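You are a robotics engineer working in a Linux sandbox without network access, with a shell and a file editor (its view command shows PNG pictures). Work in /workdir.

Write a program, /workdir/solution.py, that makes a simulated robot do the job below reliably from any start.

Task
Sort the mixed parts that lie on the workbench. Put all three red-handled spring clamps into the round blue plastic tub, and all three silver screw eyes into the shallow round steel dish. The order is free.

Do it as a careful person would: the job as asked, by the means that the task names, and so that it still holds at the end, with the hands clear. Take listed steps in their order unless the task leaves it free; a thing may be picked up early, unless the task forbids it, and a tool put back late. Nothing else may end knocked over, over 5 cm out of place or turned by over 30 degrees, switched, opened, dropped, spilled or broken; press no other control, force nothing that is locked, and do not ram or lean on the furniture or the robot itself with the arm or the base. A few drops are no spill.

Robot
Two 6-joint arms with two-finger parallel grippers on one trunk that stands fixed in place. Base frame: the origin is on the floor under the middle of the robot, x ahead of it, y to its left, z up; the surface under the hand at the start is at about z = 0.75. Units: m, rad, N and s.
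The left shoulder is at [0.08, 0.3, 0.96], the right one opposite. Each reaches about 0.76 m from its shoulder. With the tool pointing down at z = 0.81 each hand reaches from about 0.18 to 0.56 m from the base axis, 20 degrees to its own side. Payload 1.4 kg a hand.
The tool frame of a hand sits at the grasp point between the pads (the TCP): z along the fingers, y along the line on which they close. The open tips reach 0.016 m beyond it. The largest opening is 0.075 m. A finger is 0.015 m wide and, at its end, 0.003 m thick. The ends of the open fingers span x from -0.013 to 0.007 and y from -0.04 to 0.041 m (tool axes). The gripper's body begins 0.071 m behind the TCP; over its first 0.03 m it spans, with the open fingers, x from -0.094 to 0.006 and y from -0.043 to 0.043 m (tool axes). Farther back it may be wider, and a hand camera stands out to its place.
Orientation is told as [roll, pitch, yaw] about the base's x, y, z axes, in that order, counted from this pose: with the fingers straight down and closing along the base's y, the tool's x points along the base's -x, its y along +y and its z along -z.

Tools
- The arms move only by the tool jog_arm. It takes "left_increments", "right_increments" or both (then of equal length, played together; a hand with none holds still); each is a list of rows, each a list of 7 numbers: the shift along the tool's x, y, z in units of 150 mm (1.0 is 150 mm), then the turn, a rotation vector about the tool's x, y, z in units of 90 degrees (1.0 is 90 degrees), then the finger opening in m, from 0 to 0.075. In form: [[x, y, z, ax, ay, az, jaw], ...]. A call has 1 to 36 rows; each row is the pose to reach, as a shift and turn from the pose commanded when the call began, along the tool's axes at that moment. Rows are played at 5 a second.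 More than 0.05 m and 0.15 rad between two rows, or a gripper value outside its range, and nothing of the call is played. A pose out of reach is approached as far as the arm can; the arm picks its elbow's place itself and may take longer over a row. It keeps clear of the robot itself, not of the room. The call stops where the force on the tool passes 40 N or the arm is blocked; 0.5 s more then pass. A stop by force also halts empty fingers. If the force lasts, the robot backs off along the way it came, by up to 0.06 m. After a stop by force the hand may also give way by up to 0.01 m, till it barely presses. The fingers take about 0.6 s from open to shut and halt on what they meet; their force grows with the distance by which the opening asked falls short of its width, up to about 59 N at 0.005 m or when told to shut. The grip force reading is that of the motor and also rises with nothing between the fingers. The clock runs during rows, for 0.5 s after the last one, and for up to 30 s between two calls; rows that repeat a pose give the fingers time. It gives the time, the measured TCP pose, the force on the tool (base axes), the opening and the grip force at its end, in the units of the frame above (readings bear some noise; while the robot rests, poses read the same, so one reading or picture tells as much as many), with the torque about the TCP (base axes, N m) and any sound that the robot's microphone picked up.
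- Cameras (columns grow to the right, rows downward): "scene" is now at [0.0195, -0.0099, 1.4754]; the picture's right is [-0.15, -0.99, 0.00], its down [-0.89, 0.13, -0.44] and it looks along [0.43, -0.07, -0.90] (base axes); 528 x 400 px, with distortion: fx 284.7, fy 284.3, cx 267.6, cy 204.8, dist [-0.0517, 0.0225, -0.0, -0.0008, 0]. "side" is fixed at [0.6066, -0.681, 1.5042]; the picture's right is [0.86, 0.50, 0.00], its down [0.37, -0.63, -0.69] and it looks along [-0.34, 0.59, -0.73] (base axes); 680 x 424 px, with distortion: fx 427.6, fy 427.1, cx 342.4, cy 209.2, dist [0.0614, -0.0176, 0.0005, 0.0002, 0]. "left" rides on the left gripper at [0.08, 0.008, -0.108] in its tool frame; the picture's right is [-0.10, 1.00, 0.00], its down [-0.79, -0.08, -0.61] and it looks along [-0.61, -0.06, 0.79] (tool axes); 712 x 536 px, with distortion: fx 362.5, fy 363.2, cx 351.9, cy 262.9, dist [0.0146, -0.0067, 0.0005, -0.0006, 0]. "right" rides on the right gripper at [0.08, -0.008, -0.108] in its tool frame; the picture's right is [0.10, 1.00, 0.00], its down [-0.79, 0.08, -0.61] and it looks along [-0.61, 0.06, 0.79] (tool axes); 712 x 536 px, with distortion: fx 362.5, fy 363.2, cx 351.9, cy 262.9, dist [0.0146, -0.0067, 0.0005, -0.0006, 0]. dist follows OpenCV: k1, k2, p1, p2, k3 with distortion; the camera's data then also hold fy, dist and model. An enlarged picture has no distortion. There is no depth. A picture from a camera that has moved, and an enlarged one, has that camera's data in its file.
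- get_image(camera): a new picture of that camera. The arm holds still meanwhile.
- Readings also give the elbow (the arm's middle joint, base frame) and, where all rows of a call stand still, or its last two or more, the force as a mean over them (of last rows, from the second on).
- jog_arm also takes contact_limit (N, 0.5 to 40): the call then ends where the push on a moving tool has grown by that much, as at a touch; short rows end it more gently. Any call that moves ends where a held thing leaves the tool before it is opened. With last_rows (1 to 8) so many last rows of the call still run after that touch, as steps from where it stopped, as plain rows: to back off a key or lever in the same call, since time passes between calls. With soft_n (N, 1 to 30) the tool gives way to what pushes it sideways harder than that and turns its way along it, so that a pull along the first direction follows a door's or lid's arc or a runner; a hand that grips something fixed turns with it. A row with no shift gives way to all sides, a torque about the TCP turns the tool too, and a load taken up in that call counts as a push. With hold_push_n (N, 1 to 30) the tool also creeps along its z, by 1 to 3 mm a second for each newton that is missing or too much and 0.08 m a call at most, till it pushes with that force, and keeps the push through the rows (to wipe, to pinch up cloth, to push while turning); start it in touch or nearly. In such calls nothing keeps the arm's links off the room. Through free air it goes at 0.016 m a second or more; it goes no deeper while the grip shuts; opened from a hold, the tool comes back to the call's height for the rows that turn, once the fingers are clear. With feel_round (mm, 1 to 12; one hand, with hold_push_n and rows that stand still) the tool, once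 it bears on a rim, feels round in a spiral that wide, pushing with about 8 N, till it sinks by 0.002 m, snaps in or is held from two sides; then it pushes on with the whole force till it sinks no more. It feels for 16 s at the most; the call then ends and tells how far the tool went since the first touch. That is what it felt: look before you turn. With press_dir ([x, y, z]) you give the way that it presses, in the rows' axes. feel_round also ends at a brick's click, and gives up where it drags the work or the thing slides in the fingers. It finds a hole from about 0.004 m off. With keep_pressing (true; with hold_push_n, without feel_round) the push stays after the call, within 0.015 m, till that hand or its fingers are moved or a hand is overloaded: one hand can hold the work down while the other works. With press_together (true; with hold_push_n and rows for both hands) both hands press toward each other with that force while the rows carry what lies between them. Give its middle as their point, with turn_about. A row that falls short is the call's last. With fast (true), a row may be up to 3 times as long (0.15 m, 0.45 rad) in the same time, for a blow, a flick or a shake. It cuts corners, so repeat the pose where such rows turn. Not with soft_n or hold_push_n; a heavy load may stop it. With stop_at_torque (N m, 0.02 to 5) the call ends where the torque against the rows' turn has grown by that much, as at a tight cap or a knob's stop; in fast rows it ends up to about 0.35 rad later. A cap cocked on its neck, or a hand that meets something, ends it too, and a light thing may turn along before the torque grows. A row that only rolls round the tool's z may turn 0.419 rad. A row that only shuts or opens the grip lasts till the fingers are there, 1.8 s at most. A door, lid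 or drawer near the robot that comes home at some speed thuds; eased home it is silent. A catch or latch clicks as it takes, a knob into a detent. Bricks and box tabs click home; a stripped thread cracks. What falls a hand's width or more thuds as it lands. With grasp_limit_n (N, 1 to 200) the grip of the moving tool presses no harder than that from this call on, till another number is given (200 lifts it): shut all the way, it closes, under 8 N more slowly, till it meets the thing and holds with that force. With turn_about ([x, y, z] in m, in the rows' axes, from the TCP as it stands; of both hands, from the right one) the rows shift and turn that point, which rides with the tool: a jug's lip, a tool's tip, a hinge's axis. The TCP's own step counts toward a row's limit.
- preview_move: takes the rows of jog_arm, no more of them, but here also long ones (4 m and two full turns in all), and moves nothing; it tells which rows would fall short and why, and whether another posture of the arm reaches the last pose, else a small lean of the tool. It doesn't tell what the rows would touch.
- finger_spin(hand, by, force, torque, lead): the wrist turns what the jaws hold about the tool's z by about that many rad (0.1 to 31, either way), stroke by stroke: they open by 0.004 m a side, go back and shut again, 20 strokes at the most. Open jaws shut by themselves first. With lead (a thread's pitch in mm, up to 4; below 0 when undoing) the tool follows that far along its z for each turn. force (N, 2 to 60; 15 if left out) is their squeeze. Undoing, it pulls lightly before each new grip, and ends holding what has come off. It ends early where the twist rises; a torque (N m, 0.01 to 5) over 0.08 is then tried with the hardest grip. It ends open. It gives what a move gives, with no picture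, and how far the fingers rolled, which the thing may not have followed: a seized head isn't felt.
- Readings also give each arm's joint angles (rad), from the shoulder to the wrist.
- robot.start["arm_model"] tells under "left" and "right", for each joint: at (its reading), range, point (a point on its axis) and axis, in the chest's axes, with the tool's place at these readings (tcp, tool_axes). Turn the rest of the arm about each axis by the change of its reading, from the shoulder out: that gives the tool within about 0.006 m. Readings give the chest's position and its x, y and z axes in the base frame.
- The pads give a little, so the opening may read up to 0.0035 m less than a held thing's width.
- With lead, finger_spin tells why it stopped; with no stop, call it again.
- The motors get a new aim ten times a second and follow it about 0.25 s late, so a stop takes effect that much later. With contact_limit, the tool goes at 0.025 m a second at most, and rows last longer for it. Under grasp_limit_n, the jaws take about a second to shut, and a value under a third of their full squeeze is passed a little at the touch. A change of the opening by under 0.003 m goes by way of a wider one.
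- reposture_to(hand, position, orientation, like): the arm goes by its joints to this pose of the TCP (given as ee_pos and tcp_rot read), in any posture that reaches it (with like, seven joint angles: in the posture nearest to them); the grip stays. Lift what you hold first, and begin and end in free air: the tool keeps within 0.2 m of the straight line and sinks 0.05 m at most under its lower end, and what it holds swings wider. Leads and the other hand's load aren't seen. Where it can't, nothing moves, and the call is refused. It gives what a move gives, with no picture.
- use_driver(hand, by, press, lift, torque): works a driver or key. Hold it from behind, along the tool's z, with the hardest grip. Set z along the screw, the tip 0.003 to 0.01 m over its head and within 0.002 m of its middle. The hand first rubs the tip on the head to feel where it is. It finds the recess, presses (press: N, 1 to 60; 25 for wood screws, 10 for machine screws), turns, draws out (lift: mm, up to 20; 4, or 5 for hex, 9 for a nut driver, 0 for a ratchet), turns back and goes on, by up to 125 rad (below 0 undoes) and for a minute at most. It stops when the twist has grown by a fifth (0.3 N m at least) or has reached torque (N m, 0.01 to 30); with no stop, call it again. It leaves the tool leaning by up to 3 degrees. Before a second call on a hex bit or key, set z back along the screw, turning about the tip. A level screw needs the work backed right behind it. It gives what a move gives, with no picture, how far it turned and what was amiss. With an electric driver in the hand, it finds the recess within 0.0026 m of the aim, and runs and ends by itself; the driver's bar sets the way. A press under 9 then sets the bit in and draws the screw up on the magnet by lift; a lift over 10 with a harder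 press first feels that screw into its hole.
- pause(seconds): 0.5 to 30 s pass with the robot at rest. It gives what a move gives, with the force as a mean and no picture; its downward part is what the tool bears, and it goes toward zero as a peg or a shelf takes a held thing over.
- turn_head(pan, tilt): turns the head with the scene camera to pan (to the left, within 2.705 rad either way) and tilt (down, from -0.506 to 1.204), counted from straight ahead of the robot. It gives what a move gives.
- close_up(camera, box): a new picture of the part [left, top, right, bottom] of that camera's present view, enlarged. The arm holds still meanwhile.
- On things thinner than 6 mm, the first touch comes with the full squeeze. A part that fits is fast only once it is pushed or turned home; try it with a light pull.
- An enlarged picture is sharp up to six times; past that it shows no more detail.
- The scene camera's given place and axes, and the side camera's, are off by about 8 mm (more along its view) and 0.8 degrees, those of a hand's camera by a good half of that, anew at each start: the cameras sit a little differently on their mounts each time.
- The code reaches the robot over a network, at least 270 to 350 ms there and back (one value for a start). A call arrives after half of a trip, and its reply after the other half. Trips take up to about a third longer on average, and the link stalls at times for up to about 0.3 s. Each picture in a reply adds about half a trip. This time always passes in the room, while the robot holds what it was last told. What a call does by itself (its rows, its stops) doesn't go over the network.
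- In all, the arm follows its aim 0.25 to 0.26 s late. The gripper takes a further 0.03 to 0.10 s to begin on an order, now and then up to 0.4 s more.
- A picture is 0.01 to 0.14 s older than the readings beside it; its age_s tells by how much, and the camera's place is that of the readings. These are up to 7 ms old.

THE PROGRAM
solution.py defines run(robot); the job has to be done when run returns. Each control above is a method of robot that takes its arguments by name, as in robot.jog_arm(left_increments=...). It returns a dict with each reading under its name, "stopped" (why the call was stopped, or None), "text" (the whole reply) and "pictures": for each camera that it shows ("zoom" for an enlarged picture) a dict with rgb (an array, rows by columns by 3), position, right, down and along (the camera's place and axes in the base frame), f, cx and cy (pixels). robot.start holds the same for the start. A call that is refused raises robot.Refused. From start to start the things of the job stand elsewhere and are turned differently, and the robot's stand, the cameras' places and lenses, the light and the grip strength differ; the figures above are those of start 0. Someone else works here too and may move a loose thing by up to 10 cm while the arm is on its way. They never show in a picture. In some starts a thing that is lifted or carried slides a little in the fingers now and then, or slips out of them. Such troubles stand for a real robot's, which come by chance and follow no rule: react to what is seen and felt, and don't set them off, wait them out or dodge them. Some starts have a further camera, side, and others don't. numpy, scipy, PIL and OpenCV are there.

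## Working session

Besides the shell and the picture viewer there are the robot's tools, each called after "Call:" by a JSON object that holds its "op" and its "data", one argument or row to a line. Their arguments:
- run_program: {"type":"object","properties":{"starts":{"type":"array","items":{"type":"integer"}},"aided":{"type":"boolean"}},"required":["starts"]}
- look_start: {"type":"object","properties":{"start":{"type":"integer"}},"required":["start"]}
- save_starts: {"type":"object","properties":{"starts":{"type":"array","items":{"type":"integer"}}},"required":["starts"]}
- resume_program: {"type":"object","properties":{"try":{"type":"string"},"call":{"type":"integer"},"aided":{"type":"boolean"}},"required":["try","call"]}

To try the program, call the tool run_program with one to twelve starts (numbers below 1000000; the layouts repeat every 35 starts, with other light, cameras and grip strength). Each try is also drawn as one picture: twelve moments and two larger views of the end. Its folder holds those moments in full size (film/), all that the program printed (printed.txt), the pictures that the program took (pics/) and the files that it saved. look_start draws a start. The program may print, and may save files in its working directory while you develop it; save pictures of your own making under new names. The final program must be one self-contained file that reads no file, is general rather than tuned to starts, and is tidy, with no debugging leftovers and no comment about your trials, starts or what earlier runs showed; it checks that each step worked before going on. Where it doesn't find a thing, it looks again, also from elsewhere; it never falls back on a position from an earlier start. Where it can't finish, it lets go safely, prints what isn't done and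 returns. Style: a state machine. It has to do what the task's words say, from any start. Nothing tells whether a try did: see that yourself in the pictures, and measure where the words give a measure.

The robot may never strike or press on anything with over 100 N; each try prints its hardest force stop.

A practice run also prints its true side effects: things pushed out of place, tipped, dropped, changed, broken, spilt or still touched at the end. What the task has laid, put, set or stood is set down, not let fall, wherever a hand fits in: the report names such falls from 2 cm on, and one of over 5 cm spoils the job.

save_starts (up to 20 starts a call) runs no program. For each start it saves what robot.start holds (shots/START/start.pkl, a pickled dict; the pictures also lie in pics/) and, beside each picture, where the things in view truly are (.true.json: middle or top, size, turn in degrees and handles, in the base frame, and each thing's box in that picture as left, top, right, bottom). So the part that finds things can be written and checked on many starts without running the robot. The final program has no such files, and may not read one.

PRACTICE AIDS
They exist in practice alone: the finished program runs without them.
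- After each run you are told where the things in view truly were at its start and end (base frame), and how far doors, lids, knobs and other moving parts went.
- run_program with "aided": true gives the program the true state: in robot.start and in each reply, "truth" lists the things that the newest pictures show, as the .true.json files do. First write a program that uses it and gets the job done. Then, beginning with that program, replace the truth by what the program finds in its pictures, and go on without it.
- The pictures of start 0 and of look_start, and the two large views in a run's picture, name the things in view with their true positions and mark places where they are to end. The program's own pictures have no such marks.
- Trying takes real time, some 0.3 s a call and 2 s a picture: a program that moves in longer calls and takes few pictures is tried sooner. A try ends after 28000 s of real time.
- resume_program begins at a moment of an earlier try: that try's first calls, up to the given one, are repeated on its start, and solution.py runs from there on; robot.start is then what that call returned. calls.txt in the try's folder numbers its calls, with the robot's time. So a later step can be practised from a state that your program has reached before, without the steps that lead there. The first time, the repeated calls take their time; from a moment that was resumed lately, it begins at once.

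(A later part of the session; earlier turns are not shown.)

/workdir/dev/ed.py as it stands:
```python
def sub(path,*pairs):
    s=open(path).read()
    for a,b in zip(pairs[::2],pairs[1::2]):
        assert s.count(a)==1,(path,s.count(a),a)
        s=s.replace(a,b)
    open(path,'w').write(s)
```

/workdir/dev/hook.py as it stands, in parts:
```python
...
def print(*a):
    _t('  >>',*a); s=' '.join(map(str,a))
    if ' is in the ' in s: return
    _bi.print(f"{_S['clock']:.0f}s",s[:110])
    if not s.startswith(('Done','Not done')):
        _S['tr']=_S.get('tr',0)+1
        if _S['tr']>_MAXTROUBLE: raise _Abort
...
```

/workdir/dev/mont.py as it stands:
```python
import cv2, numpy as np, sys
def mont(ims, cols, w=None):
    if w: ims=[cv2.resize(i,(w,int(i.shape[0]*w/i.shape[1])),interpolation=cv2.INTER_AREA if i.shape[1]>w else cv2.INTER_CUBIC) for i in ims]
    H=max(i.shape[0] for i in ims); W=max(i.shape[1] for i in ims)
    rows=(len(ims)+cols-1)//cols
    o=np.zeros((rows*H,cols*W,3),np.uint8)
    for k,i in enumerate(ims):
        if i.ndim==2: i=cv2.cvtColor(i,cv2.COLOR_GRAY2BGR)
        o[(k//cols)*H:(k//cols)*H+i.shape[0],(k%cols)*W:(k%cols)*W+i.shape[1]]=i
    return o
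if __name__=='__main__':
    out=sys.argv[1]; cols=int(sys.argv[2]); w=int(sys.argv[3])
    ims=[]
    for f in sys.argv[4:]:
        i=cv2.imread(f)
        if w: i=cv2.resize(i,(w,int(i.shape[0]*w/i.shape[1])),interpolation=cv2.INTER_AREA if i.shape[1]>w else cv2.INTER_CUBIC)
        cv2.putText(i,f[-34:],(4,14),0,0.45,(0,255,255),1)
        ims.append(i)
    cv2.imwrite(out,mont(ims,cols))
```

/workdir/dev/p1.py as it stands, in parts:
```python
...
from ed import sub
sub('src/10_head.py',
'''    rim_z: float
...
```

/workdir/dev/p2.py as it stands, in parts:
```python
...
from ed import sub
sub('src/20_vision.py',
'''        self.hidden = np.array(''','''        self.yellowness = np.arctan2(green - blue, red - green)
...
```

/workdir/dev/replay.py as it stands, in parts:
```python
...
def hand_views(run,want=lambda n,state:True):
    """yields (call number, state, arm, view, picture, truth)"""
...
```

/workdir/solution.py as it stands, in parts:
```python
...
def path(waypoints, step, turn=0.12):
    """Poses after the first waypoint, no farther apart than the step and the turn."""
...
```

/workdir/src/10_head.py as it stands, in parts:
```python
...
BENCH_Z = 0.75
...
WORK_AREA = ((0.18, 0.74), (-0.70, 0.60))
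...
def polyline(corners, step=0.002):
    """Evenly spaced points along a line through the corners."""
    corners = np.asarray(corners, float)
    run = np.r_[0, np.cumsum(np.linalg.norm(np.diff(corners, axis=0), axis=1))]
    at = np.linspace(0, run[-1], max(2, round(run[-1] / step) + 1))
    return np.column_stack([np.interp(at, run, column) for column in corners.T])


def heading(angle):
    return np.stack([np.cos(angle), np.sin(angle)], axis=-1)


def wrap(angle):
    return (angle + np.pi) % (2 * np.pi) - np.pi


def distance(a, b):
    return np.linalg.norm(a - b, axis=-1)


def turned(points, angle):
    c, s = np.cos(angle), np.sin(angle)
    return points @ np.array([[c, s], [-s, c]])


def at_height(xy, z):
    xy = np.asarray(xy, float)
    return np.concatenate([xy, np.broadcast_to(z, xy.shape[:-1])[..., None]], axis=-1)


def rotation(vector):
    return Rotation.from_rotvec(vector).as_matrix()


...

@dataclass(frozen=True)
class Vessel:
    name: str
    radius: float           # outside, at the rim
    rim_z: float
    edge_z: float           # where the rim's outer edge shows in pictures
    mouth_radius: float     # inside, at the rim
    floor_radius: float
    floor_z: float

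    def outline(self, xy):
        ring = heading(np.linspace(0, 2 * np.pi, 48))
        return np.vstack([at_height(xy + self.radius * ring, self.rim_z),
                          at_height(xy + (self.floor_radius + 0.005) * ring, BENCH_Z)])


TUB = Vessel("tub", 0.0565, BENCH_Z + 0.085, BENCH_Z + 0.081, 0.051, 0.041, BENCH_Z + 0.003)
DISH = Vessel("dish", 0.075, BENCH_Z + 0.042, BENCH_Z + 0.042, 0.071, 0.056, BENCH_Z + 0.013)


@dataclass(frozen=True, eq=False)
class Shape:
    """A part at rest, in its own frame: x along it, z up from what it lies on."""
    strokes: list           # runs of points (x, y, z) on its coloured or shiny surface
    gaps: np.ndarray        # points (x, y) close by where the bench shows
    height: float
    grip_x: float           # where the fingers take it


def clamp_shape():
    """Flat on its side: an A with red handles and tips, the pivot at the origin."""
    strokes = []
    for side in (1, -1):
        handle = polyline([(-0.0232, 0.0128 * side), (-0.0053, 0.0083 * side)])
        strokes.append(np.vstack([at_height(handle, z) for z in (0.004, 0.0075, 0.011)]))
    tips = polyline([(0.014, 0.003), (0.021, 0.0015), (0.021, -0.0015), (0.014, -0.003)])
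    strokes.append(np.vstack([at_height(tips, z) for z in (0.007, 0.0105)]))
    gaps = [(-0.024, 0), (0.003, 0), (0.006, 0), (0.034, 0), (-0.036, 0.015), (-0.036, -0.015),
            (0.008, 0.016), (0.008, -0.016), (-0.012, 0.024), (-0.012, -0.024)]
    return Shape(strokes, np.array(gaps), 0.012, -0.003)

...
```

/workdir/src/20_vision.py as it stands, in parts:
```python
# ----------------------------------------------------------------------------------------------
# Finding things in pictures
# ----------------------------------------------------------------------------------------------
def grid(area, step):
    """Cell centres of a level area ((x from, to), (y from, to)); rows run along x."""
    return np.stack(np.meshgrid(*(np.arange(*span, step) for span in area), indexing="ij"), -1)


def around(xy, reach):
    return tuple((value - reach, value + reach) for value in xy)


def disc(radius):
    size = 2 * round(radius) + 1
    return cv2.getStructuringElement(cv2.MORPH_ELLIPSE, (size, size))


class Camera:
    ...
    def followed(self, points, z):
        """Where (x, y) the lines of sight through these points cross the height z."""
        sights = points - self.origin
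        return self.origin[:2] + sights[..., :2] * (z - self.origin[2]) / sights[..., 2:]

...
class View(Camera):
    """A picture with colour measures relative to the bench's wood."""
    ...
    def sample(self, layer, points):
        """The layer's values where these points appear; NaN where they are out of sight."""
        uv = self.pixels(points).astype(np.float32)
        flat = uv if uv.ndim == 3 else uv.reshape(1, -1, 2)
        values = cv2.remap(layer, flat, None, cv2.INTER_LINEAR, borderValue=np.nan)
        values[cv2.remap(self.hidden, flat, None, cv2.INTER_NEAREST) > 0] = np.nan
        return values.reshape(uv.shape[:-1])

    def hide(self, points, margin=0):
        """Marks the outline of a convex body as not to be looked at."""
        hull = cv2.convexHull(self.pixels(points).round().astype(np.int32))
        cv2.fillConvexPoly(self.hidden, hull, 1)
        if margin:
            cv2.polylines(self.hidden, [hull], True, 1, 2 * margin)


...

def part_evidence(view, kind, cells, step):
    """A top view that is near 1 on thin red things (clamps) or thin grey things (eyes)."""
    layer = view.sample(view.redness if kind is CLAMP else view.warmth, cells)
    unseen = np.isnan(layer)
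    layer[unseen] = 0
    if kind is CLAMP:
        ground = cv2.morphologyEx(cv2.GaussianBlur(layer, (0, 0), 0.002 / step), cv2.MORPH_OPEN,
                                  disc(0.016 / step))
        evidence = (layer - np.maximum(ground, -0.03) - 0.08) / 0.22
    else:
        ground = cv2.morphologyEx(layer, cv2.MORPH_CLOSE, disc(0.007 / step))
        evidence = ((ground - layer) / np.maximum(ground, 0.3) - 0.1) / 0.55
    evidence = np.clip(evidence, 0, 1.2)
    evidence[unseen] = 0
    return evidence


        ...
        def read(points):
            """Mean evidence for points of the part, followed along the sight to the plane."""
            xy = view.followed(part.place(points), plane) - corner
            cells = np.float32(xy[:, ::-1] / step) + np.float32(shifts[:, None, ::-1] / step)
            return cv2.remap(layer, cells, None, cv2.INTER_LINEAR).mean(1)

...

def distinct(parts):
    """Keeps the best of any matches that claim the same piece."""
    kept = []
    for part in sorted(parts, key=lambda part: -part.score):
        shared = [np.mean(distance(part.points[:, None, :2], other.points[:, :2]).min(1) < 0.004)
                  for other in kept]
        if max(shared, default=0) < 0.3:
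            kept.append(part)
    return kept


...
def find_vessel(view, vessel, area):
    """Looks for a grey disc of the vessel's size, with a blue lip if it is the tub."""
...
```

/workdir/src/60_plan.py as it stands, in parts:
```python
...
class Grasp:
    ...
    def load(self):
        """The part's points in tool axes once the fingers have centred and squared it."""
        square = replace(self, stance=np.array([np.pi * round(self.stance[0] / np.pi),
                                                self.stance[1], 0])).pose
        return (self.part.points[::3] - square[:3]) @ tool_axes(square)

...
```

View /workdir/dev/m1.png

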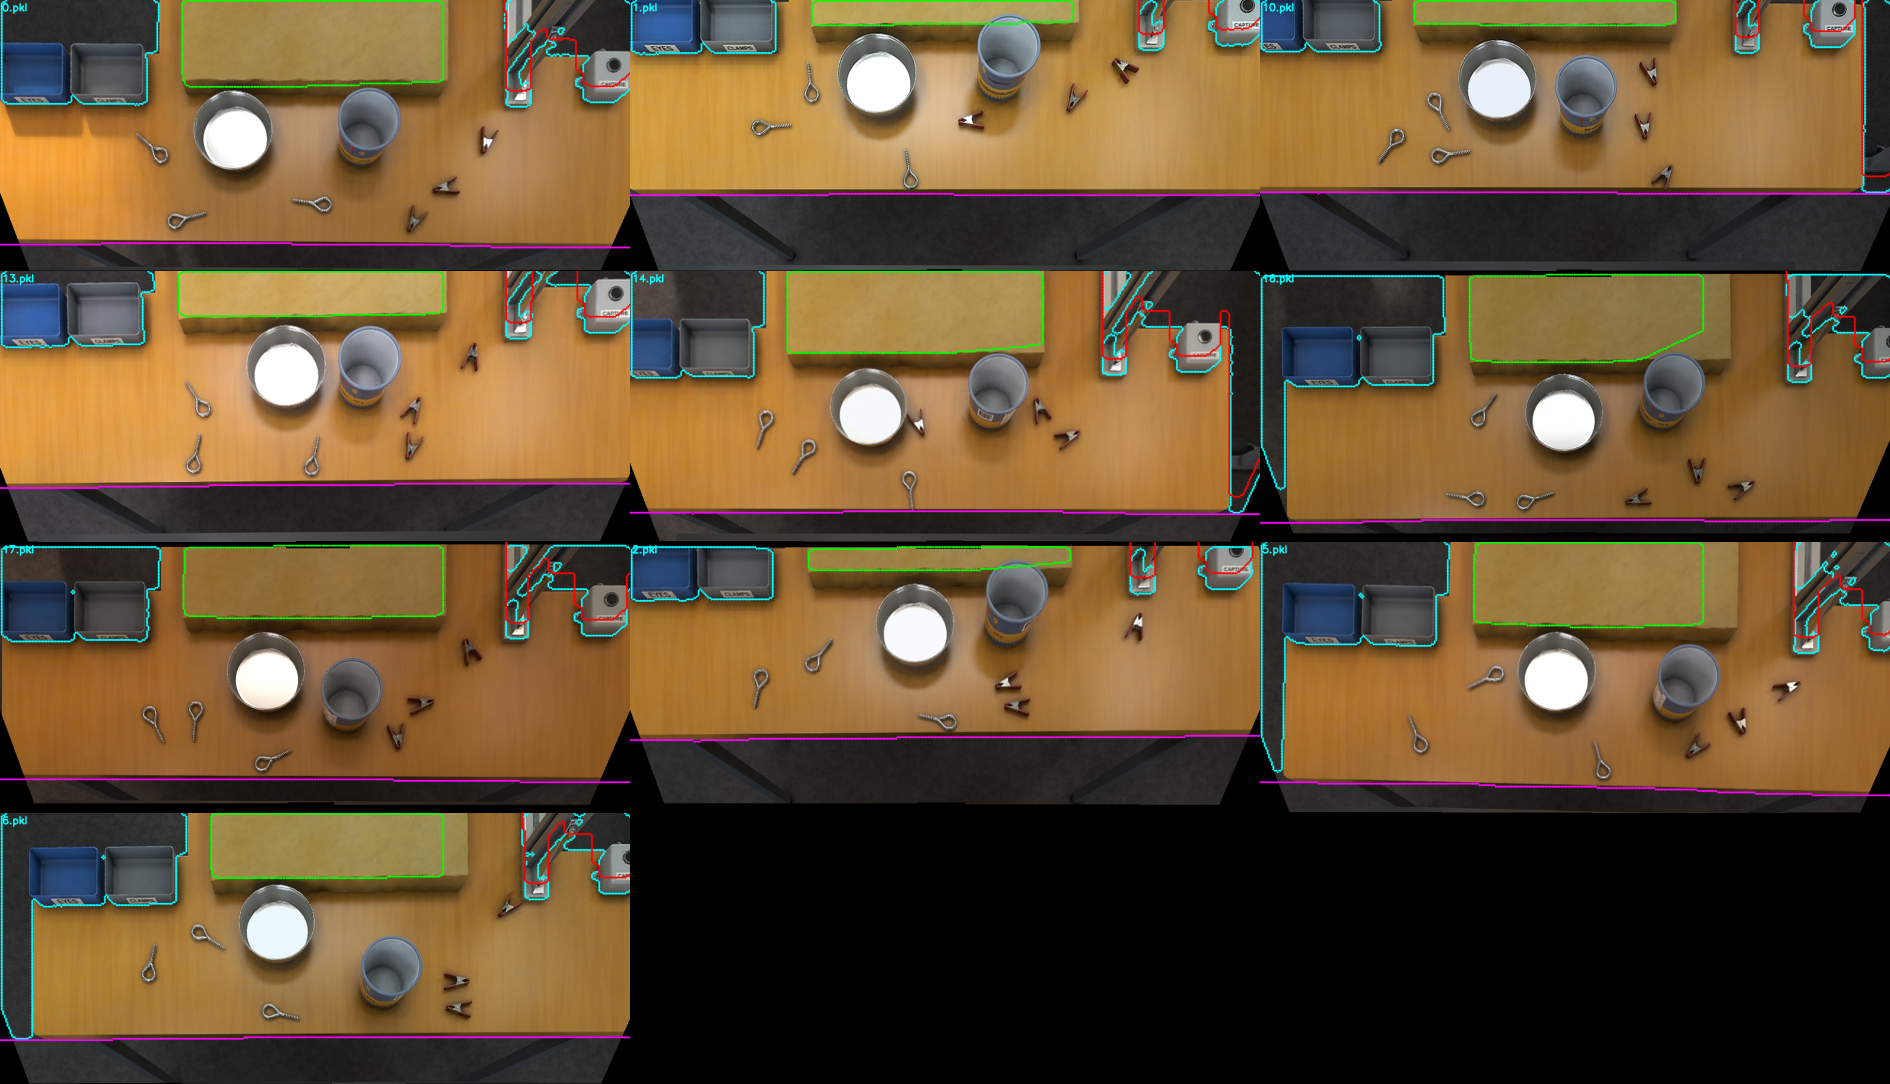

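View /workdir/dev/m2.png

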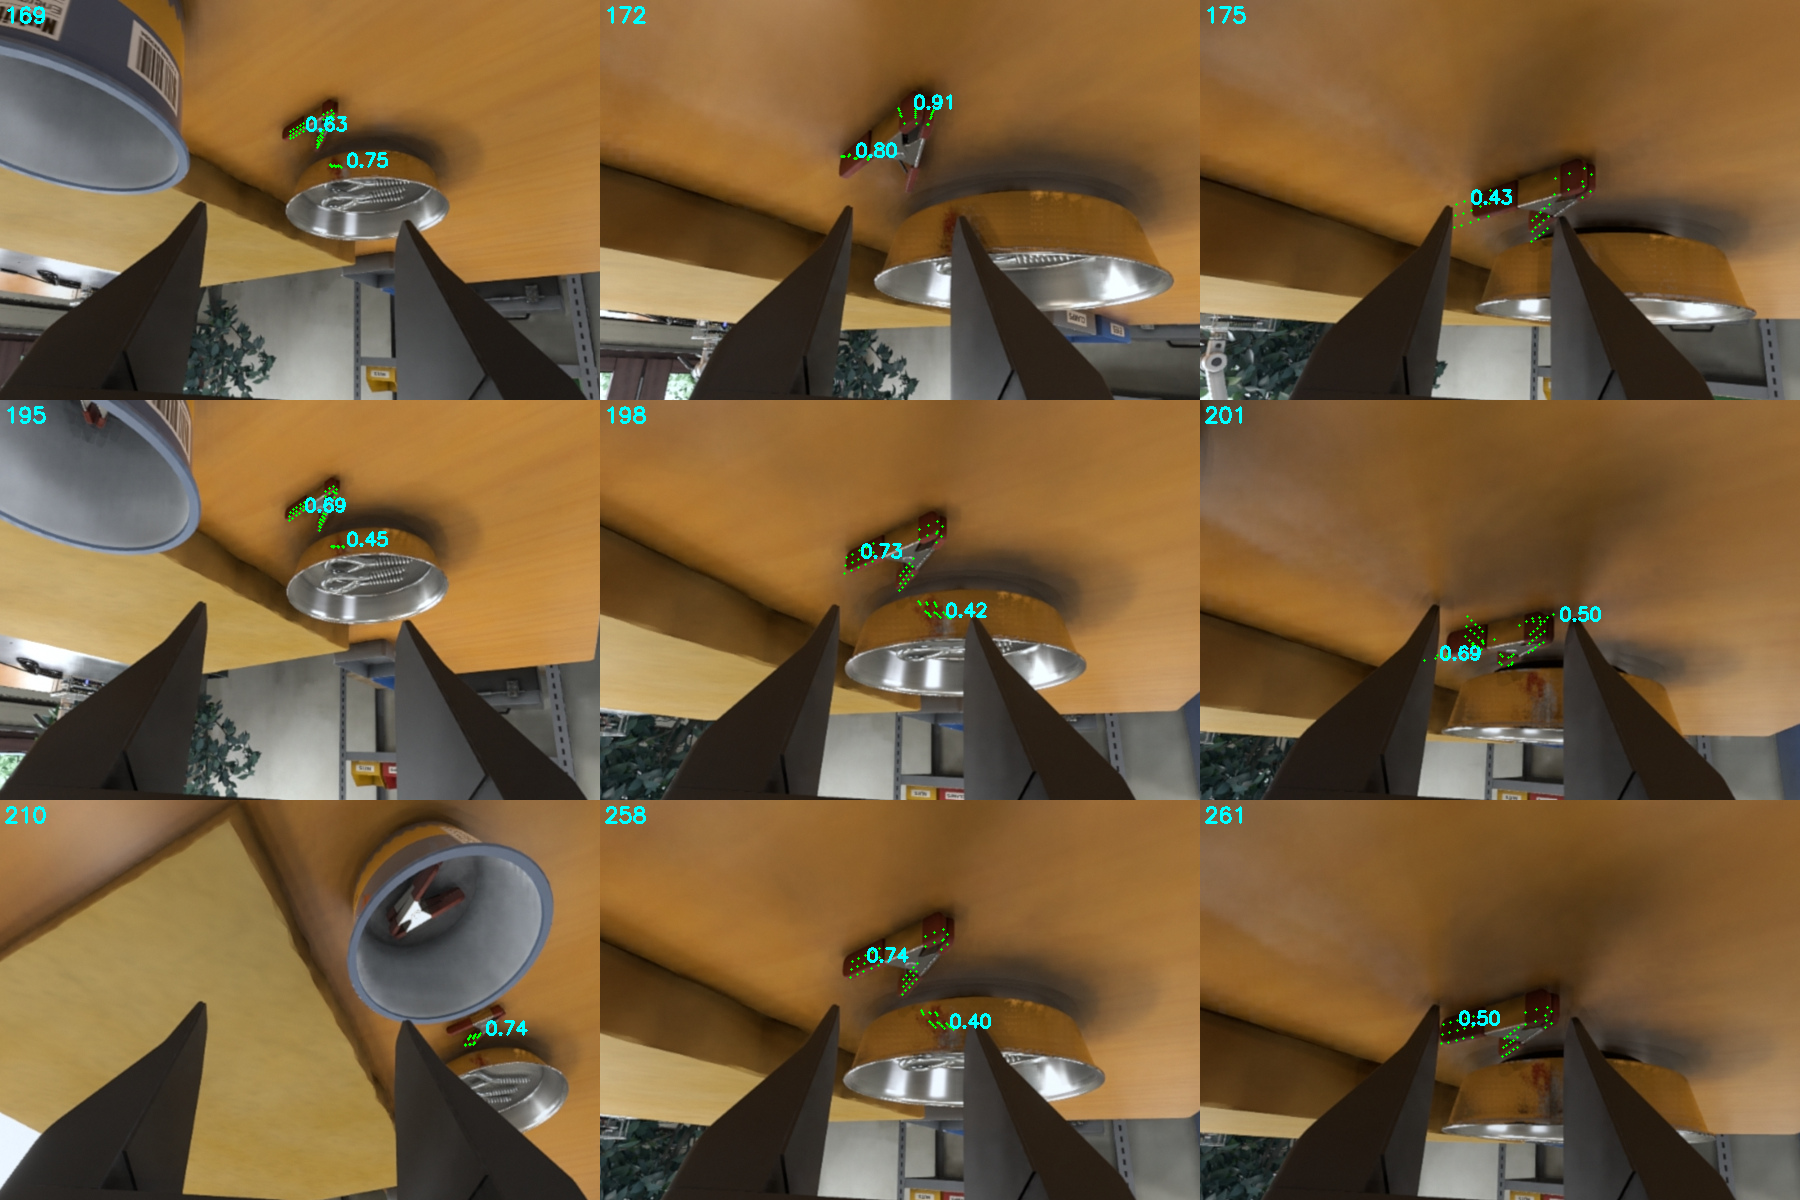

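```bash
cd /workdir && sed -i 's/yellow \& wood \& (depth > 0.2) \& ~post_side, disc(4))/yellow \& wood \& (depth > 0.2), disc(5))/' src/50_scene.py; grep -B36 "didn't come to stand" runs/012_start1/trace.txt | grep -v "get_image\|find_vessel\|preview" | cut -c1-150; grep -B13 "doesn't lie" runs/012_start0/trace.txt | grep -v "find_vessel\|preview"| cut -c1-150
```

```text
     plan_release ('[595 -154 774]/0.27 0.46 0.00', 3.07) 0.3s
     plan_grasp ('l', 'clamp[485 -101]y1.65 s0.71', ('[486 -104 750]/-1.24 0.70 0.00', [3.39, 0.7, 0.0], 0.05, 1.17)) 0.2s
     plan_release None 0.3s
     plan_grasp ('l', 'w eye[565 226]y0.11 s1.18', ('[577 228 750]/0.11 0.22 0.00', [0.0, 0.22, 0.0], 0.036, 0.16)) 0.3s
     plan_release ('[573 78 763]/-0.41 0.46 0.00', 0.12) 0.3s
== approach t=176 right pose [129 -550 980]/-1.30 0.00 -0.01 aim [130 -550 980]/-1.30 0.00 0.00 herr 2.5
  100 186.6 rep l n0 [322 299 939]/0.01 0.10 -0.01 F [3 1 1] w75.0   
  102 189.7 jog l n9 [553 226 881]/0.11 0.23 -0.00 F [-13 3 -2] w75.0   
     find_parts w eye[559 220]y0.18 s1.13 0.2s
     plan_grasp ('l', 'w eye[559 220]y0.18 s1.13', ('[571 222 750]/0.18 0.22 0.00', [0.0, 0.22, 0.0], 0.036, 0.21)) 0.2s
== descend t=190 left pose [553 226 881]/0.11 0.23 -0.00 aim [549 224 875]/0.11 0.22 0.00 herr 0.0
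  104 191.9 jog l n1 [542 218 866]/0.18 0.19 0.01 F [11 -1 1] w35.9   
  105 194.8 jog l n10 [569 219 784]/0.18 0.22 -0.00 F [-8 2 1] w35.9   
     find_parts w eye[556 223]y0.19 s1.14 0.2s
  107 196.9 jog l n2 [572 225 784]/0.19 0.23 -0.00 F [-8 1 1] w35.9   
  108 201.6 jog l n19 [574 226 752]/0.19 0.23 -0.00 F [-1 0 6] w35.9 {'hold_push_n': 4}  
     find_parts w eye[554 224]y0.20 s1.14 0.2s
  110 203.9 jog l n3 [567 227 755]/0.18 0.21 0.00 F [-4 1 -3] w35.9   
  111 205.3 jog l n3 [560 227 756]/0.20 0.19 0.01 F [7 -1 -2] w35.9   
  112 208.2 jog l n9 [559 228 752]/0.20 0.19 0.01 F [6 -1 4] w36.3 {'hold_push_n': 4}  
     find_parts w eye[554 225]y0.20 s1.15 0.1s
  114 210.4 jog l n3 [556 228 759]/0.20 0.18 0.01 F [6 -1 -3] w35.8   
  115 211.7 jog l n2 [566 227 765]/0.20 0.22 0.00 F [-4 1 0] w35.8   
  116 215.1 jog l n12 [572 225 753]/0.20 0.24 -0.01 F [0 -0 5] w35.8 {'hold_push_n': 4}  
     find_parts w eye[553 223]y0.20 s1.13 0.2s
  118 217.4 jog l n3 [562 227 755]/0.21 0.21 0.00 F [-0 0 -3] w35.8   
  119 218.6 jog l n2 [562 227 764]/0.20 0.20 0.00 F [8 -1 -2] w35.8   
  120 221.9 jog l n12 [567 225 752]/0.20 0.22 -0.00 F [1 1 6] w35.8 {'hold_push_n': 4}  
  >> screw eye: the fingers didn't come to stand astride it
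--
     find_parts clamp[594 -413]y0.85 s0.90 0.3s
     find_parts w eye[698 588]y2.94 s0.56 w eye[727 551]y1.40 s0.50 1.0s
== choose t=371 right pose [129 -549 979]/-1.30 0.00 -0.01 aim [130 -550 980]/-1.30 0.00 0.00 herr 2.9
     plan_grasp ('r', 'clamp[594 -413]y0.85 s0.90', ('[592 -416 750]/0.85 0.70 0.00', [0.0, 0.7, 0.0], 0.05, 1.26)) 0.2s
     plan_release ('[592 -154 782]/0.27 0.46 0.00', 3.8) 2.2s
== approach t=371 right pose [129 -549 979]/-1.30 0.00 -0.01 aim [130 -550 980]/-1.30 0.00 0.00 herr 2.9
  193 380.2 rep r n0 [322 -300 942]/-0.00 0.10 0.00 F [3 -1 1] w74.7   
  195 384.3 jog r n13 [522 -495 882]/0.85 0.70 -0.01 F [-9 8 -2] w74.7   
     find_parts clamp[590 -398]y0.87 s0.73 0.3s
     plan_grasp ('r', 'clamp[590 -398]y0.87 s0.73', ('[588 -400 750]/0.87 0.70 0.00', [0.0, 0.7, 0.0], 0.05, 1.68)) 0.4s
== descend t=384 right pose [521 -496 879]/0.85 0.70 -0.00 aim [523 -495 875]/0.85 0.70 0.00 herr 2.9
  197 386.8 jog r n1 [517 -484 870]/0.86 0.69 0.02 F [3 -4 -0] w49.8   
  198 390.8 jog r n15 [586 -400 786]/0.88 0.71 0.00 F [-4 2 1] w49.8   
     find_parts clamp[585 -398]y0.90 s0.70 0.3s
  200 392.7 jog r n1 [587 -400 786]/0.89 0.70 -0.01 F [1 1 1] w49.8   
  201 397.5 jog r n19 [589 -401 759]/0.89 0.70 -0.02 F [-1 -0 6] w49.6 {'hold_push_n': 4}  
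     find_parts clamp[572 -415]y0.93 s0.50 0.2s
  203 399.8 jog r n3 [586 -399 761]/0.89 0.70 -0.01 F [0 0 -3] w50.0   
  204 401.9 jog r n6 [565 -414 765]/0.93 0.68 0.02 F [3 -1 -0] w50.0   
  205 404.9 jog r n10 [571 -416 759]/0.93 0.69 0.00 F [-6 4 6] w50.1 {'hold_push_n': 4}  
     find_parts clamp[554 -435]y-2.52 s0.51 0.2s
  207 407.3 jog r n3 [565 -414 762]/0.93 0.68 0.03 F [1 -0 -3] w50.2   
  208 409.4 jog r n6 [553 -427 766]/0.64 0.70 0.02 F [5 -2 -2] w50.2   
  209 412.3 jog r n10 [558 -430 760]/0.64 0.71 -0.00 F [-1 1 6] w49.7 {'hold_push_n': 4}  
     find_parts clamp[548 -431]y-2.70 s0.49 0.2s
  211 414.8 jog r n3 [551 -427 766]/0.64 0.70 0.02 F [0 -0 -2] w49.6   
  212 416.1 jog r n2 [546 -431 770]/0.43 0.68 0.01 F [10 -4 -3] w49.6   
  213 419.3 jog r n11 [551 -431 760]/0.43 0.70 -0.00 F [-2 -0 6] w50.0 {'hold_push_n': 4}  
  >> spring clamp: the fingers didn't come to stand astride it
  176 321.9 jog r n18 [445 -392 746]/-0.30 0.48 0.00 F [-3 0 9] w49.8 {'hold_push_n': 4}  
  177 get_image right log#242 
     find_parts clampU[407 -380]y-0.13 s0.77 0.1s
  178 324.0 jog r n3 [437 -391 759]/-0.30 0.45 -0.00 F [1 -0 -4] w49.9   
  179 327.0 jog r n11 [403 -380 762]/-0.14 0.44 -0.01 F [6 -1 -3] w49.9   
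  180 330.4 jog r n13 [407 -381 746]/-0.14 0.46 -0.01 F [-2 2 8] w49.8 {'hold_push_n': 4}  
  181 get_image right log#247 
     find_parts clampU[393 -382]y0.06 s0.58 clamp[429 -388]y2.83 s0.38 0.3s
  182 332.6 jog r n3 [400 -379 764]/-0.14 0.44 -0.01 F [0 -0 -3] w49.9   
  183 334.3 jog r n4 [392 -382 767]/0.07 0.45 0.00 F [3 -0 -3] w49.9   
  184 338.1 jog r n15 [393 -382 746]/0.07 0.46 0.01 F [-3 0 8] w49.9 {'hold_push_n': 4}  
  185 get_image right log#252 
     find_parts clampU[400 -396]y0.66 s0.66 0.3s
  >> spring clamp: it doesn't lie as it was seen to
```

```bash
cd /workdir
cat > dev/mkset.py <<'E'
"""dataset of hand views during approach/descend -> dev/hv/RUN.pkl"""
exec(open('dev/replay.py').read())
import os; os.makedirs('dev/hv',exist_ok=True)
for run in sys.argv[1:]:
    out=[]; 
    L=pickle.load(open(run+'/log.pkl','rb')); enc={e[1]:list(e[5]['pictures'].values())[0]['rgb'] for e in L[1:] if e[0]=='call' and e[3]=='get_image'}
    touch={e[1]+1 for e in L[1:] if e[0]=='call' and 'hold_push_n' in e[4]}; del L
    seq=-1
    for n,state,a,v,pic,T in hand_views(run,lambda n,s:s in('approach','descend')):
        if state=='approach': seq+=1
        out.append(dict(run=run[5:],seq=seq,n=n,tag='look' if state=='approach' else 'touch' if n in touch else 'hover',pic={**pic,'rgb':enc[n]},o=v.origin,ax=v.axes,hid=np.packbits(v.hidden),pose=a.pose,hand=a.hand,T=[(t[0].name,t[1],t[2]) for t in T]))
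    for s in range(seq+1):
        S=[d for d in out if d['seq']==s]; t=[d for d in S if d['tag']=='touch']
        dz=t[0]['pose'][2]-.75-.02*abs(t[0]['pose'][5]) if t and t[0]['pose'][4]<.65 else .003
        for d in S: d['dz']=dz
    pickle.dump(out,open(f'dev/hv/{run[5:]}.pkl','wb'))
    print(run,[(round(d['dz']*1000),d['hand'][0]) for d in out if d['tag']=='look'])
E
python dev/mkset.py runs/010_start* runs/012_start*
```

```text
runs/010_start1 [(2, 'l'), (0, 'l'), (0, 'r'), (2, 'r'), (3, 'l'), (2, 'r')]
runs/010_start10 [(1, 'r'), (-1, 'l'), (-1, 'l'), (1, 'r'), (0, 'l'), (2, 'r')]
runs/010_start13 [(3, 'l'), (0, 'l'), (-1, 'r'), (-1, 'r'), (0, 'l'), (3, 'r')]
runs/010_start5 [(1, 'r'), (0, 'r'), (-1, 'l'), (1, 'r'), (2, 'r'), (3, 'l'), (1, 'r')]
runs/012_start0 [(2, 'r'), (0, 'l'), (3, 'l'), (-2, 'r'), (0, 'l'), (-4, 'r'), (-4, 'r')]
runs/012_start1 [(2, 'l'), (0, 'l'), (2, 'r'), (3, 'l'), (4, 'l'), (0, 'r'), (3, 'r'), (3, 'r'), (2, 'r')]
runs/012_start14 [(3, 'l'), (-1, 'l'), (1, 'r'), (-1, 'l'), (0, 'r'), (3, 'r'), (3, 'r'), (3, 'r'), (3, 'r'), (3, 'r'), (3, 'r'), (3, 'r')]
runs/012_start6 [(3, 'r'), (0, 'r'), (0, 'r'), (0, 'l'), (-1, 'l'), (6, 'r')]
```

```bash
cd /workdir && cp -r src dev/src_old && cat > dev/p3.py <<'E'
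import sys; sys.path.insert(0,'dev')
from ed import sub
s=open('src/10_head.py').read()
a=s.index('@dataclass(frozen=True, eq=False)\nclass Shape:'); b=s.index('# ----------------------------------------------------------------------------------------------\n# Finding things')
s=s[:a]+'''@dataclass(frozen=True)
class Hold:
    """A place on a part, in the part's frame, where the fingers can take it."""
    xy: tuple
    angle: float            # of the gripped faces against the part's axis
    leeway: float           # by how much the fingers may miss it along these faces
    openings: tuple         # of the fingers as they come down on it, the last just clear of it
    widths: tuple           # the least and the most that a good grip reads
    cost: float = 0.0


@dataclass(frozen=True, eq=False)
class Shape:
    """A part at rest, in its own frame: x along it, z up from what it lies on."""
    strokes: list           # runs of points (x, y, z) through its red or shiny pieces
    halo: float             # at this distance from them the bench shows
    holds: tuple            # the best comes first


def clamp_shapes():
    """An A with red handles and tips and the pivot at the origin: flat, and on one lever."""
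    def wall(*corners):
        return np.vstack([at_height(polyline(corners), z) for z in (0.002, 0.005, 0.008, 0.011)])

    flat = [wall((-0.0232, 0.0128 * side), (-0.0053, 0.0083 * side)) for side in (1, -1)]
    flat.append(wall((0.014, 0.003), (0.021, 0.0015), (0.021, -0.0015), (0.014, -0.003)))
    on_lever = rotation((0, 0.243, 0)) @ rotation((np.pi / 2, 0, 0))
    upright = [(stroke - (0, 0, 0.0065)) @ on_lever.T + (0, 0, 0.0083) for stroke in flat]
    body = Hold((-0.003, 0), 0, 0.005, (0.05, 0.04, 0.033, 0.027), (0.008, 0.024))
    nose = Hold((0.016, 0), 0, 0.004, (0.028, 0.02, 0.016), (0.003, 0.014), 1.2)
    handles = [Hold((-0.0195, 0.012 * side), -0.25 * side, 0.004, (0.019, 0.015, 0.012),
                    (0.0012, 0.007), 1.2) for side in (1, -1)]
    return Shape(flat, 0.005, (body, nose, *handles)), Shape(upright, 0.005, (body,))


def eye_shape():
    """A drop-shaped ring with the threaded shank along +x."""
    ring = np.array([-0.0245, 0]) + 0.0123 * heading(np.radians(np.linspace(60, 300, 25)))
    neck = (0.0015, 0)
    lines = [[neck, *ring[:5]], ring[4:21], [*ring[20:], neck], [neck, (0.02, 0)],
             [(0.02, 0), (0.037, 0)]]
    shank = Hold((0.014, 0), 0, 0.007, (0.036, 0.026, 0.018, 0.014), (0.0025, 0.009))
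    wire = Hold(ring[12], np.pi / 2, 0.005, (0.019, 0.016, 0.014), (0.0025, 0.009), 1.0)
    holds = (shank, replace(shank, xy=(0.028, 0), leeway=0.005, cost=0.6), wire,
             replace(wire, xy=ring[3], angle=0), replace(wire, xy=ring[21], angle=0))
    return Shape([at_height(polyline(line), 0.004) for line in lines], 0.0075, holds)


@dataclass(frozen=True, eq=False)
class Kind:
    name: str
    vessel: Vessel
    shapes: tuple           # the usual way of lying comes first
    height: float
    scores: tuple           # of a match that is worth a closer look, and of a sure one


CLAMP = Kind("spring clamp", TUB, clamp_shapes(), 0.012, (0.3, 0.5))
EYE = Kind("screw eye", DISH, (eye_shape(),), 0.008, (0.5, 0.8))
KINDS = (CLAMP, EYE)


@dataclass(frozen=True, eq=False)
class Part:
    kind: Kind
    shape: Shape
    xy: np.ndarray
    yaw: float
    z: float                # height of what it lies on
    score: float = 1.0

    @property
    def points(self):
        return self.place(np.vstack(self.shape.strokes))

    def place(self, points):
        """Points of its shape in the base frame."""
        return at_height(self.xy + turned(points[:, :2], self.yaw), self.z + points[:, 2])


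'''+s[b:]
open('src/10_head.py','w').write(s)
s=open('src/20_vision.py').read()
a=s.index('def part_evidence('); b=s.index('def distinct(')
s=s[:a]+'''class PartFinder:
    """Matches the shapes of one kind of part against a view, seen from above at height z."""

    STEP = 0.001

    def __init__(self, view, kind, area, z):
        self.view, self.kind, self.z = view, kind, z
        self.plane = z + kind.height / 2
        self.corner = np.array([span[0] for span in area])
        self.evidence = self.weigh(at_height(grid(area, self.STEP), self.plane))
        self.coarse, self.fine = (cv2.GaussianBlur(self.evidence, (0, 0), sigma)
                                  for sigma in (1.8, 0.8))

    def weigh(self, cells):
        """About 1 on thin red things (for clamps) or thin grey things (for eyes), else 0."""
        view, step = self.view, self.STEP
        layer = view.sample(view.redness if self.kind is CLAMP else view.warmth, cells)
        unseen = np.isnan(layer)
        layer[unseen] = 0
        if self.kind is CLAMP:
            ground = cv2.morphologyEx(cv2.GaussianBlur(layer, (0, 0), 0.002 / step),
                                      cv2.MORPH_OPEN, disc(0.016 / step))
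            evidence = (layer - np.maximum(ground, -0.03) - 0.08) / 0.22
        else:
            ground = cv2.morphologyEx(layer, cv2.MORPH_CLOSE, disc(0.007 / step))
            evidence = ((ground - layer) / np.maximum(ground, 0.3) - 0.1) / 0.55
        return np.where(unseen, np.float32(0), np.clip(evidence, 0, 1.2))

    def pattern(self, part):
        """Where the part's strokes would show, and a fringe around them where it wouldn't."""
        strokes = [self.view.followed(part.place(stroke), self.plane)
                   for stroke in part.shape.strokes]
        points = np.vstack(strokes)
        fringe = (points[::3, None] + part.shape.halo * heading(np.arange(7) * 0.9)).reshape(-1, 2)
        clear = cKDTree(points).query(fringe)[0] > 0.85 * part.shape.halo
        return [*strokes, fringe[clear]]

    def scores(self, layer, pattern, shifts):
        def read(xy):
            cells = np.float32((xy - self.corner + shifts[:, None]) / self.STEP)
            return cv2.remap(layer, cells[..., ::-1], None, cv2.INTER_LINEAR).mean(1)

        *strokes, fringe = map(read, pattern)
        return 0.6 * np.mean(strokes, 0) + 0.4 * np.min(strokes, 0) - FRINGE * fringe

    def best_match(self, shape, xy, yaws, reach):
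        """The best place for the shape within reach of xy, starting from one of the yaws."""
        shifts = grid(around((0, 0), reach + 1e-6), 0.003).reshape(-1, 2)
        guesses = [Part(self.kind, shape, xy, yaw, self.z) for yaw in yaws]
        table = np.array([self.scores(self.coarse, self.pattern(guess), shifts)
                          for guess in guesses])
        row, column = np.unravel_index(table.argmax(), table.shape)
        part = replace(guesses[row], xy=xy + shifts[column])
        pattern = self.pattern(part)

        def misfit(change):
            moved = [part.xy + turned(points - part.xy, change[2]) for points in pattern]
            return -self.scores(self.fine, moved, change[None, :2])[0]

        simplex = np.vstack([np.zeros(3), np.diag([0.002, 0.002, 0.07])])
        fit = minimize(misfit, np.zeros(3), method="Nelder-Mead",
                       options={"initial_simplex": simplex, "xatol": 1e-3, "fatol": 2e-3})
        return replace(part, xy=part.xy + fit.x[:2], yaw=wrap(part.yaw + fit.x[2]), score=-fit.fun)

    def all_matches(self):
        mass = cv2.GaussianBlur(np.where(self.evidence > 0.35, self.evidence, 0), (0, 0),
                                0.01 / self.STEP)
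        peaks = np.argwhere((mass == ndimage.maximum_filter(mass, 15)) & (mass > 0.045))
        yaws = np.radians(np.arange(0, 360, 8))
        usual, *others = self.kind.shapes
        for cell in sorted(peaks, key=lambda cell: -mass[tuple(cell)])[:14]:
            seed = self.corner + cell * self.STEP
            matches = [self.best_match(usual, seed, yaws, 0.03)]
            if matches[0].score < 0.7:
                matches += [self.best_match(shape, seed, yaws, 0.03) for shape in others]
            yield max(matches, key=lambda part: part.score - 0.1 * (part.shape is not usual))


FRINGE = 1.0


def find_parts(view, kind, area, z=BENCH_Z):
    """The parts of one kind that lie in the area at height z, best match first."""
    matches = PartFinder(view, kind, area, z).all_matches()
    return distinct([part for part in matches if part.score > kind.scores[0]])


def track_part(view, part, reach):
    """The part as the view shows it, given that it lies much as before; None if it's gone."""
    finder = PartFinder(view, part.kind, around(part.xy, reach + 0.06), part.z)
    seen = finder.best_match(part.shape, part.xy, part.yaw + np.linspace(-0.28, 0.28, 5), reach)
    return seen if seen.score > part.kind.scores[0] else None


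'''+s[b:]
open('src/20_vision.py','w').write(s)
E
python dev/p3.py; cat > dev/te.py <<'E'
"""evaluate part matching on cached hand views and top views"""
import sys,glob,pickle,time
src=sys.argv[1]
exec(compile(''.join(open(f).read() for f in sorted(glob.glob(src+'/[12]*.py'))),'solution.py','exec'))
for a in sys.argv[2:]: exec(a)
def view_of(d):
    v=View({**d['pic'],'rgb':cv2.imdecode(d['pic']['rgb'],1)[...,::-1]}); v.origin=d['o']-[0,0,d['dz']]; v.axes=d['ax']
    v.hidden=np.unpackbits(d['hid']).reshape(v.hidden.shape); return v
R=[]; t0=time.time()
for f in sorted(glob.glob('dev/hv/*.pkl')):
    D=pickle.load(open(f,'rb'))
    for s in sorted({d['seq'] for d in D}):
        S=[d for d in D if d['seq']==s][:3]
        if len(S)<3: continue
        T=[t for t in S[0]['T'] if t[0] in(CLAMP.name,EYE.name)]; t=min(T,key=lambda t:distance(t[1][:2],S[1]['pose'][:2])); kind=CLAMP if t[0]==CLAMP.name else EYE
        row=[]
        for d in S:
            v=view_of(d); tub=[u for u in d['T'] if u[0]=='tub']
            if tub: v.hide(TUB.outline(tub[0][1][:2]))
            P=[p for p in find_parts(v,kind,around(t[1][:2],.09)) if distance(p.xy,t[1][:2])<.04]
            p=P[0] if P else None
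            row.append(None if p is None else np.r_[turned(p.xy-t[1][:2],-d['pose'][3])*1000,wrap(p.yaw-t[2]),p.score,p.shape is not kind.shapes[0]])
        R.append((f[7:-4],S[0]['n'],kind,S[1]['pose'][4],row))
for kind in KINDS:
  for lo,hi in((-1,.3),(.3,.65),(.65,1)):
    Q=[r for r in R if r[2] is kind and lo<r[3]<=hi]; ok=lambda x:x is not None and abs(x[2])<.35 and not x[4]
    G=np.array([r[4] for r in Q if all(map(ok,r[4]))])
    if not len(Q): continue
    print(kind.name,(lo,hi),'n',len(Q),'bad',[(r[0],r[1],''.join('.' if ok(x) else '0' if x is None else 'U' if x[4] else 'y' for x in r[4])) for r in Q if not all(map(ok,r[4]))])
    if len(G): print('   score mean',G[:,:,3].mean(0).round(2),'min',G[:,:,3].min(0).round(2),'yaw err',G[:,:,2].std(0).round(3),'hover-touch',(G[:,1,:2]-G[:,2,:2]).mean(0).round(1),(G[:,1,:2]-G[:,2,:2]).std(0).round(1),'touch-true',G[:,2,:2].mean(0).round(1),G[:,2,:2].std(0).round(1))
print('hand views',round(time.time()-t0),'s'); t0=time.time()
good={k:[] for k in KINDS}; false={k:[] for k in KINDS}
for f in sorted(glob.glob('dev/tops/*.pkl')):
    pic,T=pickle.load(open(f,'rb')); v=View(pic)
    for V in(TUB,DISH): c=find_vessel(v,V,WORK_AREA); v.hide(V.outline(v.followed(c,V.edge_z)),3)
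    for kind in KINDS:
        for p in find_parts(v,kind,WORK_AREA):
            t=min([t for t in T if t[0]==kind.name],key=lambda t:distance(t[1][:2],p.xy))
            if distance(t[1][:2],p.xy)<.04:
                good[kind].append(round(float(p.score),2))
                if abs(wrap(p.yaw-t[2]))>.3 or p.shape is not kind.shapes[0]: print('odd',f,kind.name,p.xy,p.score,wrap(p.yaw-t[2]),p.shape is not kind.shapes[0])
            else: false[kind].append(round(float(p.score),2))
for k in KINDS: print(k.name,len(good[k]),sorted(good[k])[:7],'median',np.median(good[k]),'false',len(false[k]),sorted(false[k])[::-1][:6])
print('tops',round(time.time()-t0),'s')
E
(python dev/te.py dev/src_old > dev/o1.txt &  python dev/te.py src > dev/o2.txt; wait); cat dev/o1.txt; echo; cat dev/o2.txt
```

```text
spring clamp (-1, 0.3) n 20 bad []
   score mean [0.8  0.82 0.76] min [0.66 0.64 0.6 ] yaw err [0.022 0.027 0.027] hover-touch [1.4 0.7] [1.5 1.5] touch-true [-1.4  0.2] [2.7 2.2]
spring clamp (0.3, 0.65) n 5 bad [('010_start5', 184, '..U'), ('012_start0', 171, '..U'), ('012_start0', 195, '..U'), ('012_start6', 167, '..U')]
   score mean [0.66 0.78 0.71] min [0.66 0.78 0.71] yaw err [0. 0. 0.] hover-touch [3.5 0.3] [0. 0.] touch-true [-4.8 -2. ] [0. 0.]
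spring clamp (0.65, 1) n 6 bad [('012_start14', 169, '.UU'), ('012_start14', 195, '..y'), ('012_start14', 216, '..U'), ('012_start14', 237, '..U'), ('012_start14', 255, '..U')]
   score mean [0.73 0.71 0.46] min [0.73 0.71 0.46] yaw err [0. 0. 0.] hover-touch [5.5 0.2] [0. 0.] touch-true [-2.8 -4.2] [0. 0.]
screw eye (-1, 0.3) n 24 bad []
   score mean [1.13 1.11 1.05] min [1.04 0.93 0.85] yaw err [0.057 0.056 0.06 ] hover-touch [1.3 0. ] [1.2 0.9] touch-true [ 0.6 -1.3] [3.9 2.8]
screw eye (0.3, 0.65) n 1 bad []
   score mean [1.12 1.15 1.13] min [1.12 1.15 1.13] yaw err [0. 0. 0.] hover-touch [ 1.6 -0.7] [0. 0.] touch-true [-1.  -1.8] [0. 0.]
hand views 32 s
spring clamp 30 [0.46, 0.61, 0.62, 0.64, 0.66, 0.68, 0.72] median 0.79 false 2 [0.32, 0.31]
screw eye 30 [0.95, 1.01, 1.05, 1.1, 1.11, 1.11, 1.11] median 1.1549999999999998 false 8 [0.58, 0.56, 0.55, 0.55, 0.54, 0.52]
tops 26 s

spring clamp (-1, 0.3) n 20 bad []
   score mean [0.8  0.82 0.76] min [0.66 0.64 0.6 ] yaw err [0.022 0.027 0.027] hover-touch [1.4 0.7] [1.5 1.5] touch-true [-1.4  0.2] [2.7 2.2]
spring clamp (0.3, 0.65) n 5 bad [('010_start5', 184, '..U'), ('012_start0', 171, '..U'), ('012_start0', 195, '..U'), ('012_start6', 167, '..U')]
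   score mean [0.66 0.78 0.71] min [0.66 0.78 0.71] yaw err [0. 0. 0.] hover-touch [3.5 0.3] [0. 0.] touch-true [-4.8 -2. ] [0. 0.]
spring clamp (0.65, 1) n 6 bad [('012_start14', 169, '.UU'), ('012_start14', 195, '..y'), ('012_start14', 216, '..U'), ('012_start14', 237, '..U'), ('012_start14', 255, '..U')]
   score mean [0.73 0.71 0.46] min [0.73 0.71 0.46] yaw err [0. 0. 0.] hover-touch [5.5 0.2] [0. 0.] touch-true [-2.8 -4.2] [0. 0.]
screw eye (-1, 0.3) n 24 bad []
   score mean [1.13 1.11 1.05] min [1.04 0.93 0.85] yaw err [0.057 0.056 0.06 ] hover-touch [1.3 0. ] [1.2 0.9] touch-true [ 0.6 -1.3] [3.9 2.8]
screw eye (0.3, 0.65) n 1 bad []
   score mean [1.12 1.15 1.13] min [1.12 1.15 1.13] yaw err [0. 0. 0.] hover-touch [ 1.6 -0.7] [0. 0.] touch-true [-1.  -1.8] [0. 0.]
hand views 31 s
spring clamp 30 [0.46, 0.61, 0.62, 0.64, 0.66, 0.68, 0.72] median 0.79 false 2 [0.32, 0.31]
screw eye 30 [0.95, 1.01, 1.05, 1.1, 1.11, 1.11, 1.11] median 1.1549999999999998 false 8 [0.58, 0.56, 0.55, 0.55, 0.54, 0.52]
tops 25 sTraceback (most recent call last):
  File "/workdir/dev/p3.py", line 4, in <module>
    a=s.index('@dataclass(frozen=True, eq=False)\nclass Shape:'); b=s.index('# ----------------------------------------------------------------------------------------------\n# Finding things')
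                                                                    ~~~~~~~^^^^^^^^^^^^^^^^^^^^^^^^^^^^^^^^^^^^^^^^^^^^^^^^^^^^^^^^^^^^^^^^^^^^^^^^^^^^^^^^^^^^^^^^^^^^^^^^^^^^^^^^^^^^^^^^^^^^^^
ValueError: substring not found
```

```bash
cd /workdir && python - <<'E'
s=open('dev/p3.py').read()
s=s.replace("b=s.index('# ----------------------------------------------------------------------------------------------\\n# Finding things')","b=len(s)")
open('dev/p3.py','w').write(s)
E
python dev/p3.py && (python dev/te.py src FRINGE=1.5 > dev/o1.txt &  python dev/te.py src > dev/o2.txt; wait); cat dev/o2.txt; echo; cat dev/o1.txt
```

```text
spring clamp (-1, 0.3) n 20 bad []
   score mean [0.76 0.77 0.7 ] min [0.63 0.6  0.56] yaw err [0.022 0.025 0.026] hover-touch [1.4 0.7] [1.4 1.4] touch-true [-0.5  0.3] [2.5 2.2]
spring clamp (0.3, 0.65) n 5 bad []
   score mean [0.73 0.71 0.53] min [0.59 0.67 0.48] yaw err [0.026 0.023 0.026] hover-touch [ 1.6 -0.9] [2.5 1.5] touch-true [-3.8  1.6] [0.5 2.2]
spring clamp (0.65, 1) n 6 bad [('012_start1', 196, '..y'), ('012_start14', 169, '..y'), ('012_start14', 195, '..y'), ('012_start14', 216, '.yy'), ('012_start14', 237, '.yy'), ('012_start14', 255, '.yy')]
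screw eye (-1, 0.3) n 24 bad []
   score mean [1.13 1.09 1.04] min [1.03 0.92 0.85] yaw err [0.056 0.056 0.06 ] hover-touch [1.3 0. ] [1.1 0.9] touch-true [ 0.6 -1.3] [3.8 2.8]
screw eye (0.3, 0.65) n 1 bad []
   score mean [1.1  1.12 1.12] min [1.1  1.12 1.12] yaw err [0. 0. 0.] hover-touch [ 1.6 -0.7] [0. 0.] touch-true [-1.  -1.9] [0. 0.]
hand views 65 s
spring clamp 30 [0.44, 0.51, 0.55, 0.6, 0.63, 0.65, 0.65] median 0.73 false 0 []
screw eye 30 [0.94, 1.0, 1.04, 1.1, 1.1, 1.1, 1.1] median 1.15 false 1 [0.51]
tops 32 s

spring clamp (-1, 0.3) n 20 bad []
   score mean [0.75 0.76 0.7 ] min [0.63 0.6  0.56] yaw err [0.022 0.025 0.025] hover-touch [1.3 0.7] [1.5 1.4] touch-true [-0.6  0.3] [2.5 2.2]
spring clamp (0.3, 0.65) n 5 bad []
   score mean [0.73 0.71 0.53] min [0.59 0.66 0.47] yaw err [0.026 0.026 0.027] hover-touch [ 1.5 -0.9] [2.7 1.5] touch-true [-3.8  1.5] [0.4 2.3]
spring clamp (0.65, 1) n 6 bad [('012_start1', 196, '..y'), ('012_start14', 169, '..0'), ('012_start14', 195, '.yU'), ('012_start14', 216, '.yU'), ('012_start14', 237, '.yU'), ('012_start14', 255, '.yU')]
screw eye (-1, 0.3) n 24 bad []
   score mean [1.13 1.09 1.03] min [1.02 0.9  0.81] yaw err [0.056 0.056 0.059] hover-touch [1.3 0. ] [1.  0.9] touch-true [ 0.6 -1.3] [3.8 2.8]
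screw eye (0.3, 0.65) n 1 bad []
   score mean [1.09 1.1  1.11] min [1.09 1.1  1.11] yaw err [0. 0. 0.] hover-touch [ 1.6 -0.7] [0. 0.] touch-true [-1.1 -1.9] [0. 0.]
hand views 64 s
spring clamp 30 [0.44, 0.5, 0.53, 0.59, 0.62, 0.62, 0.63] median 0.705 false 0 []
screw eye 30 [0.94, 1.0, 1.04, 1.09, 1.09, 1.1, 1.1] median 1.14 false 0 []
tops 32 s
```

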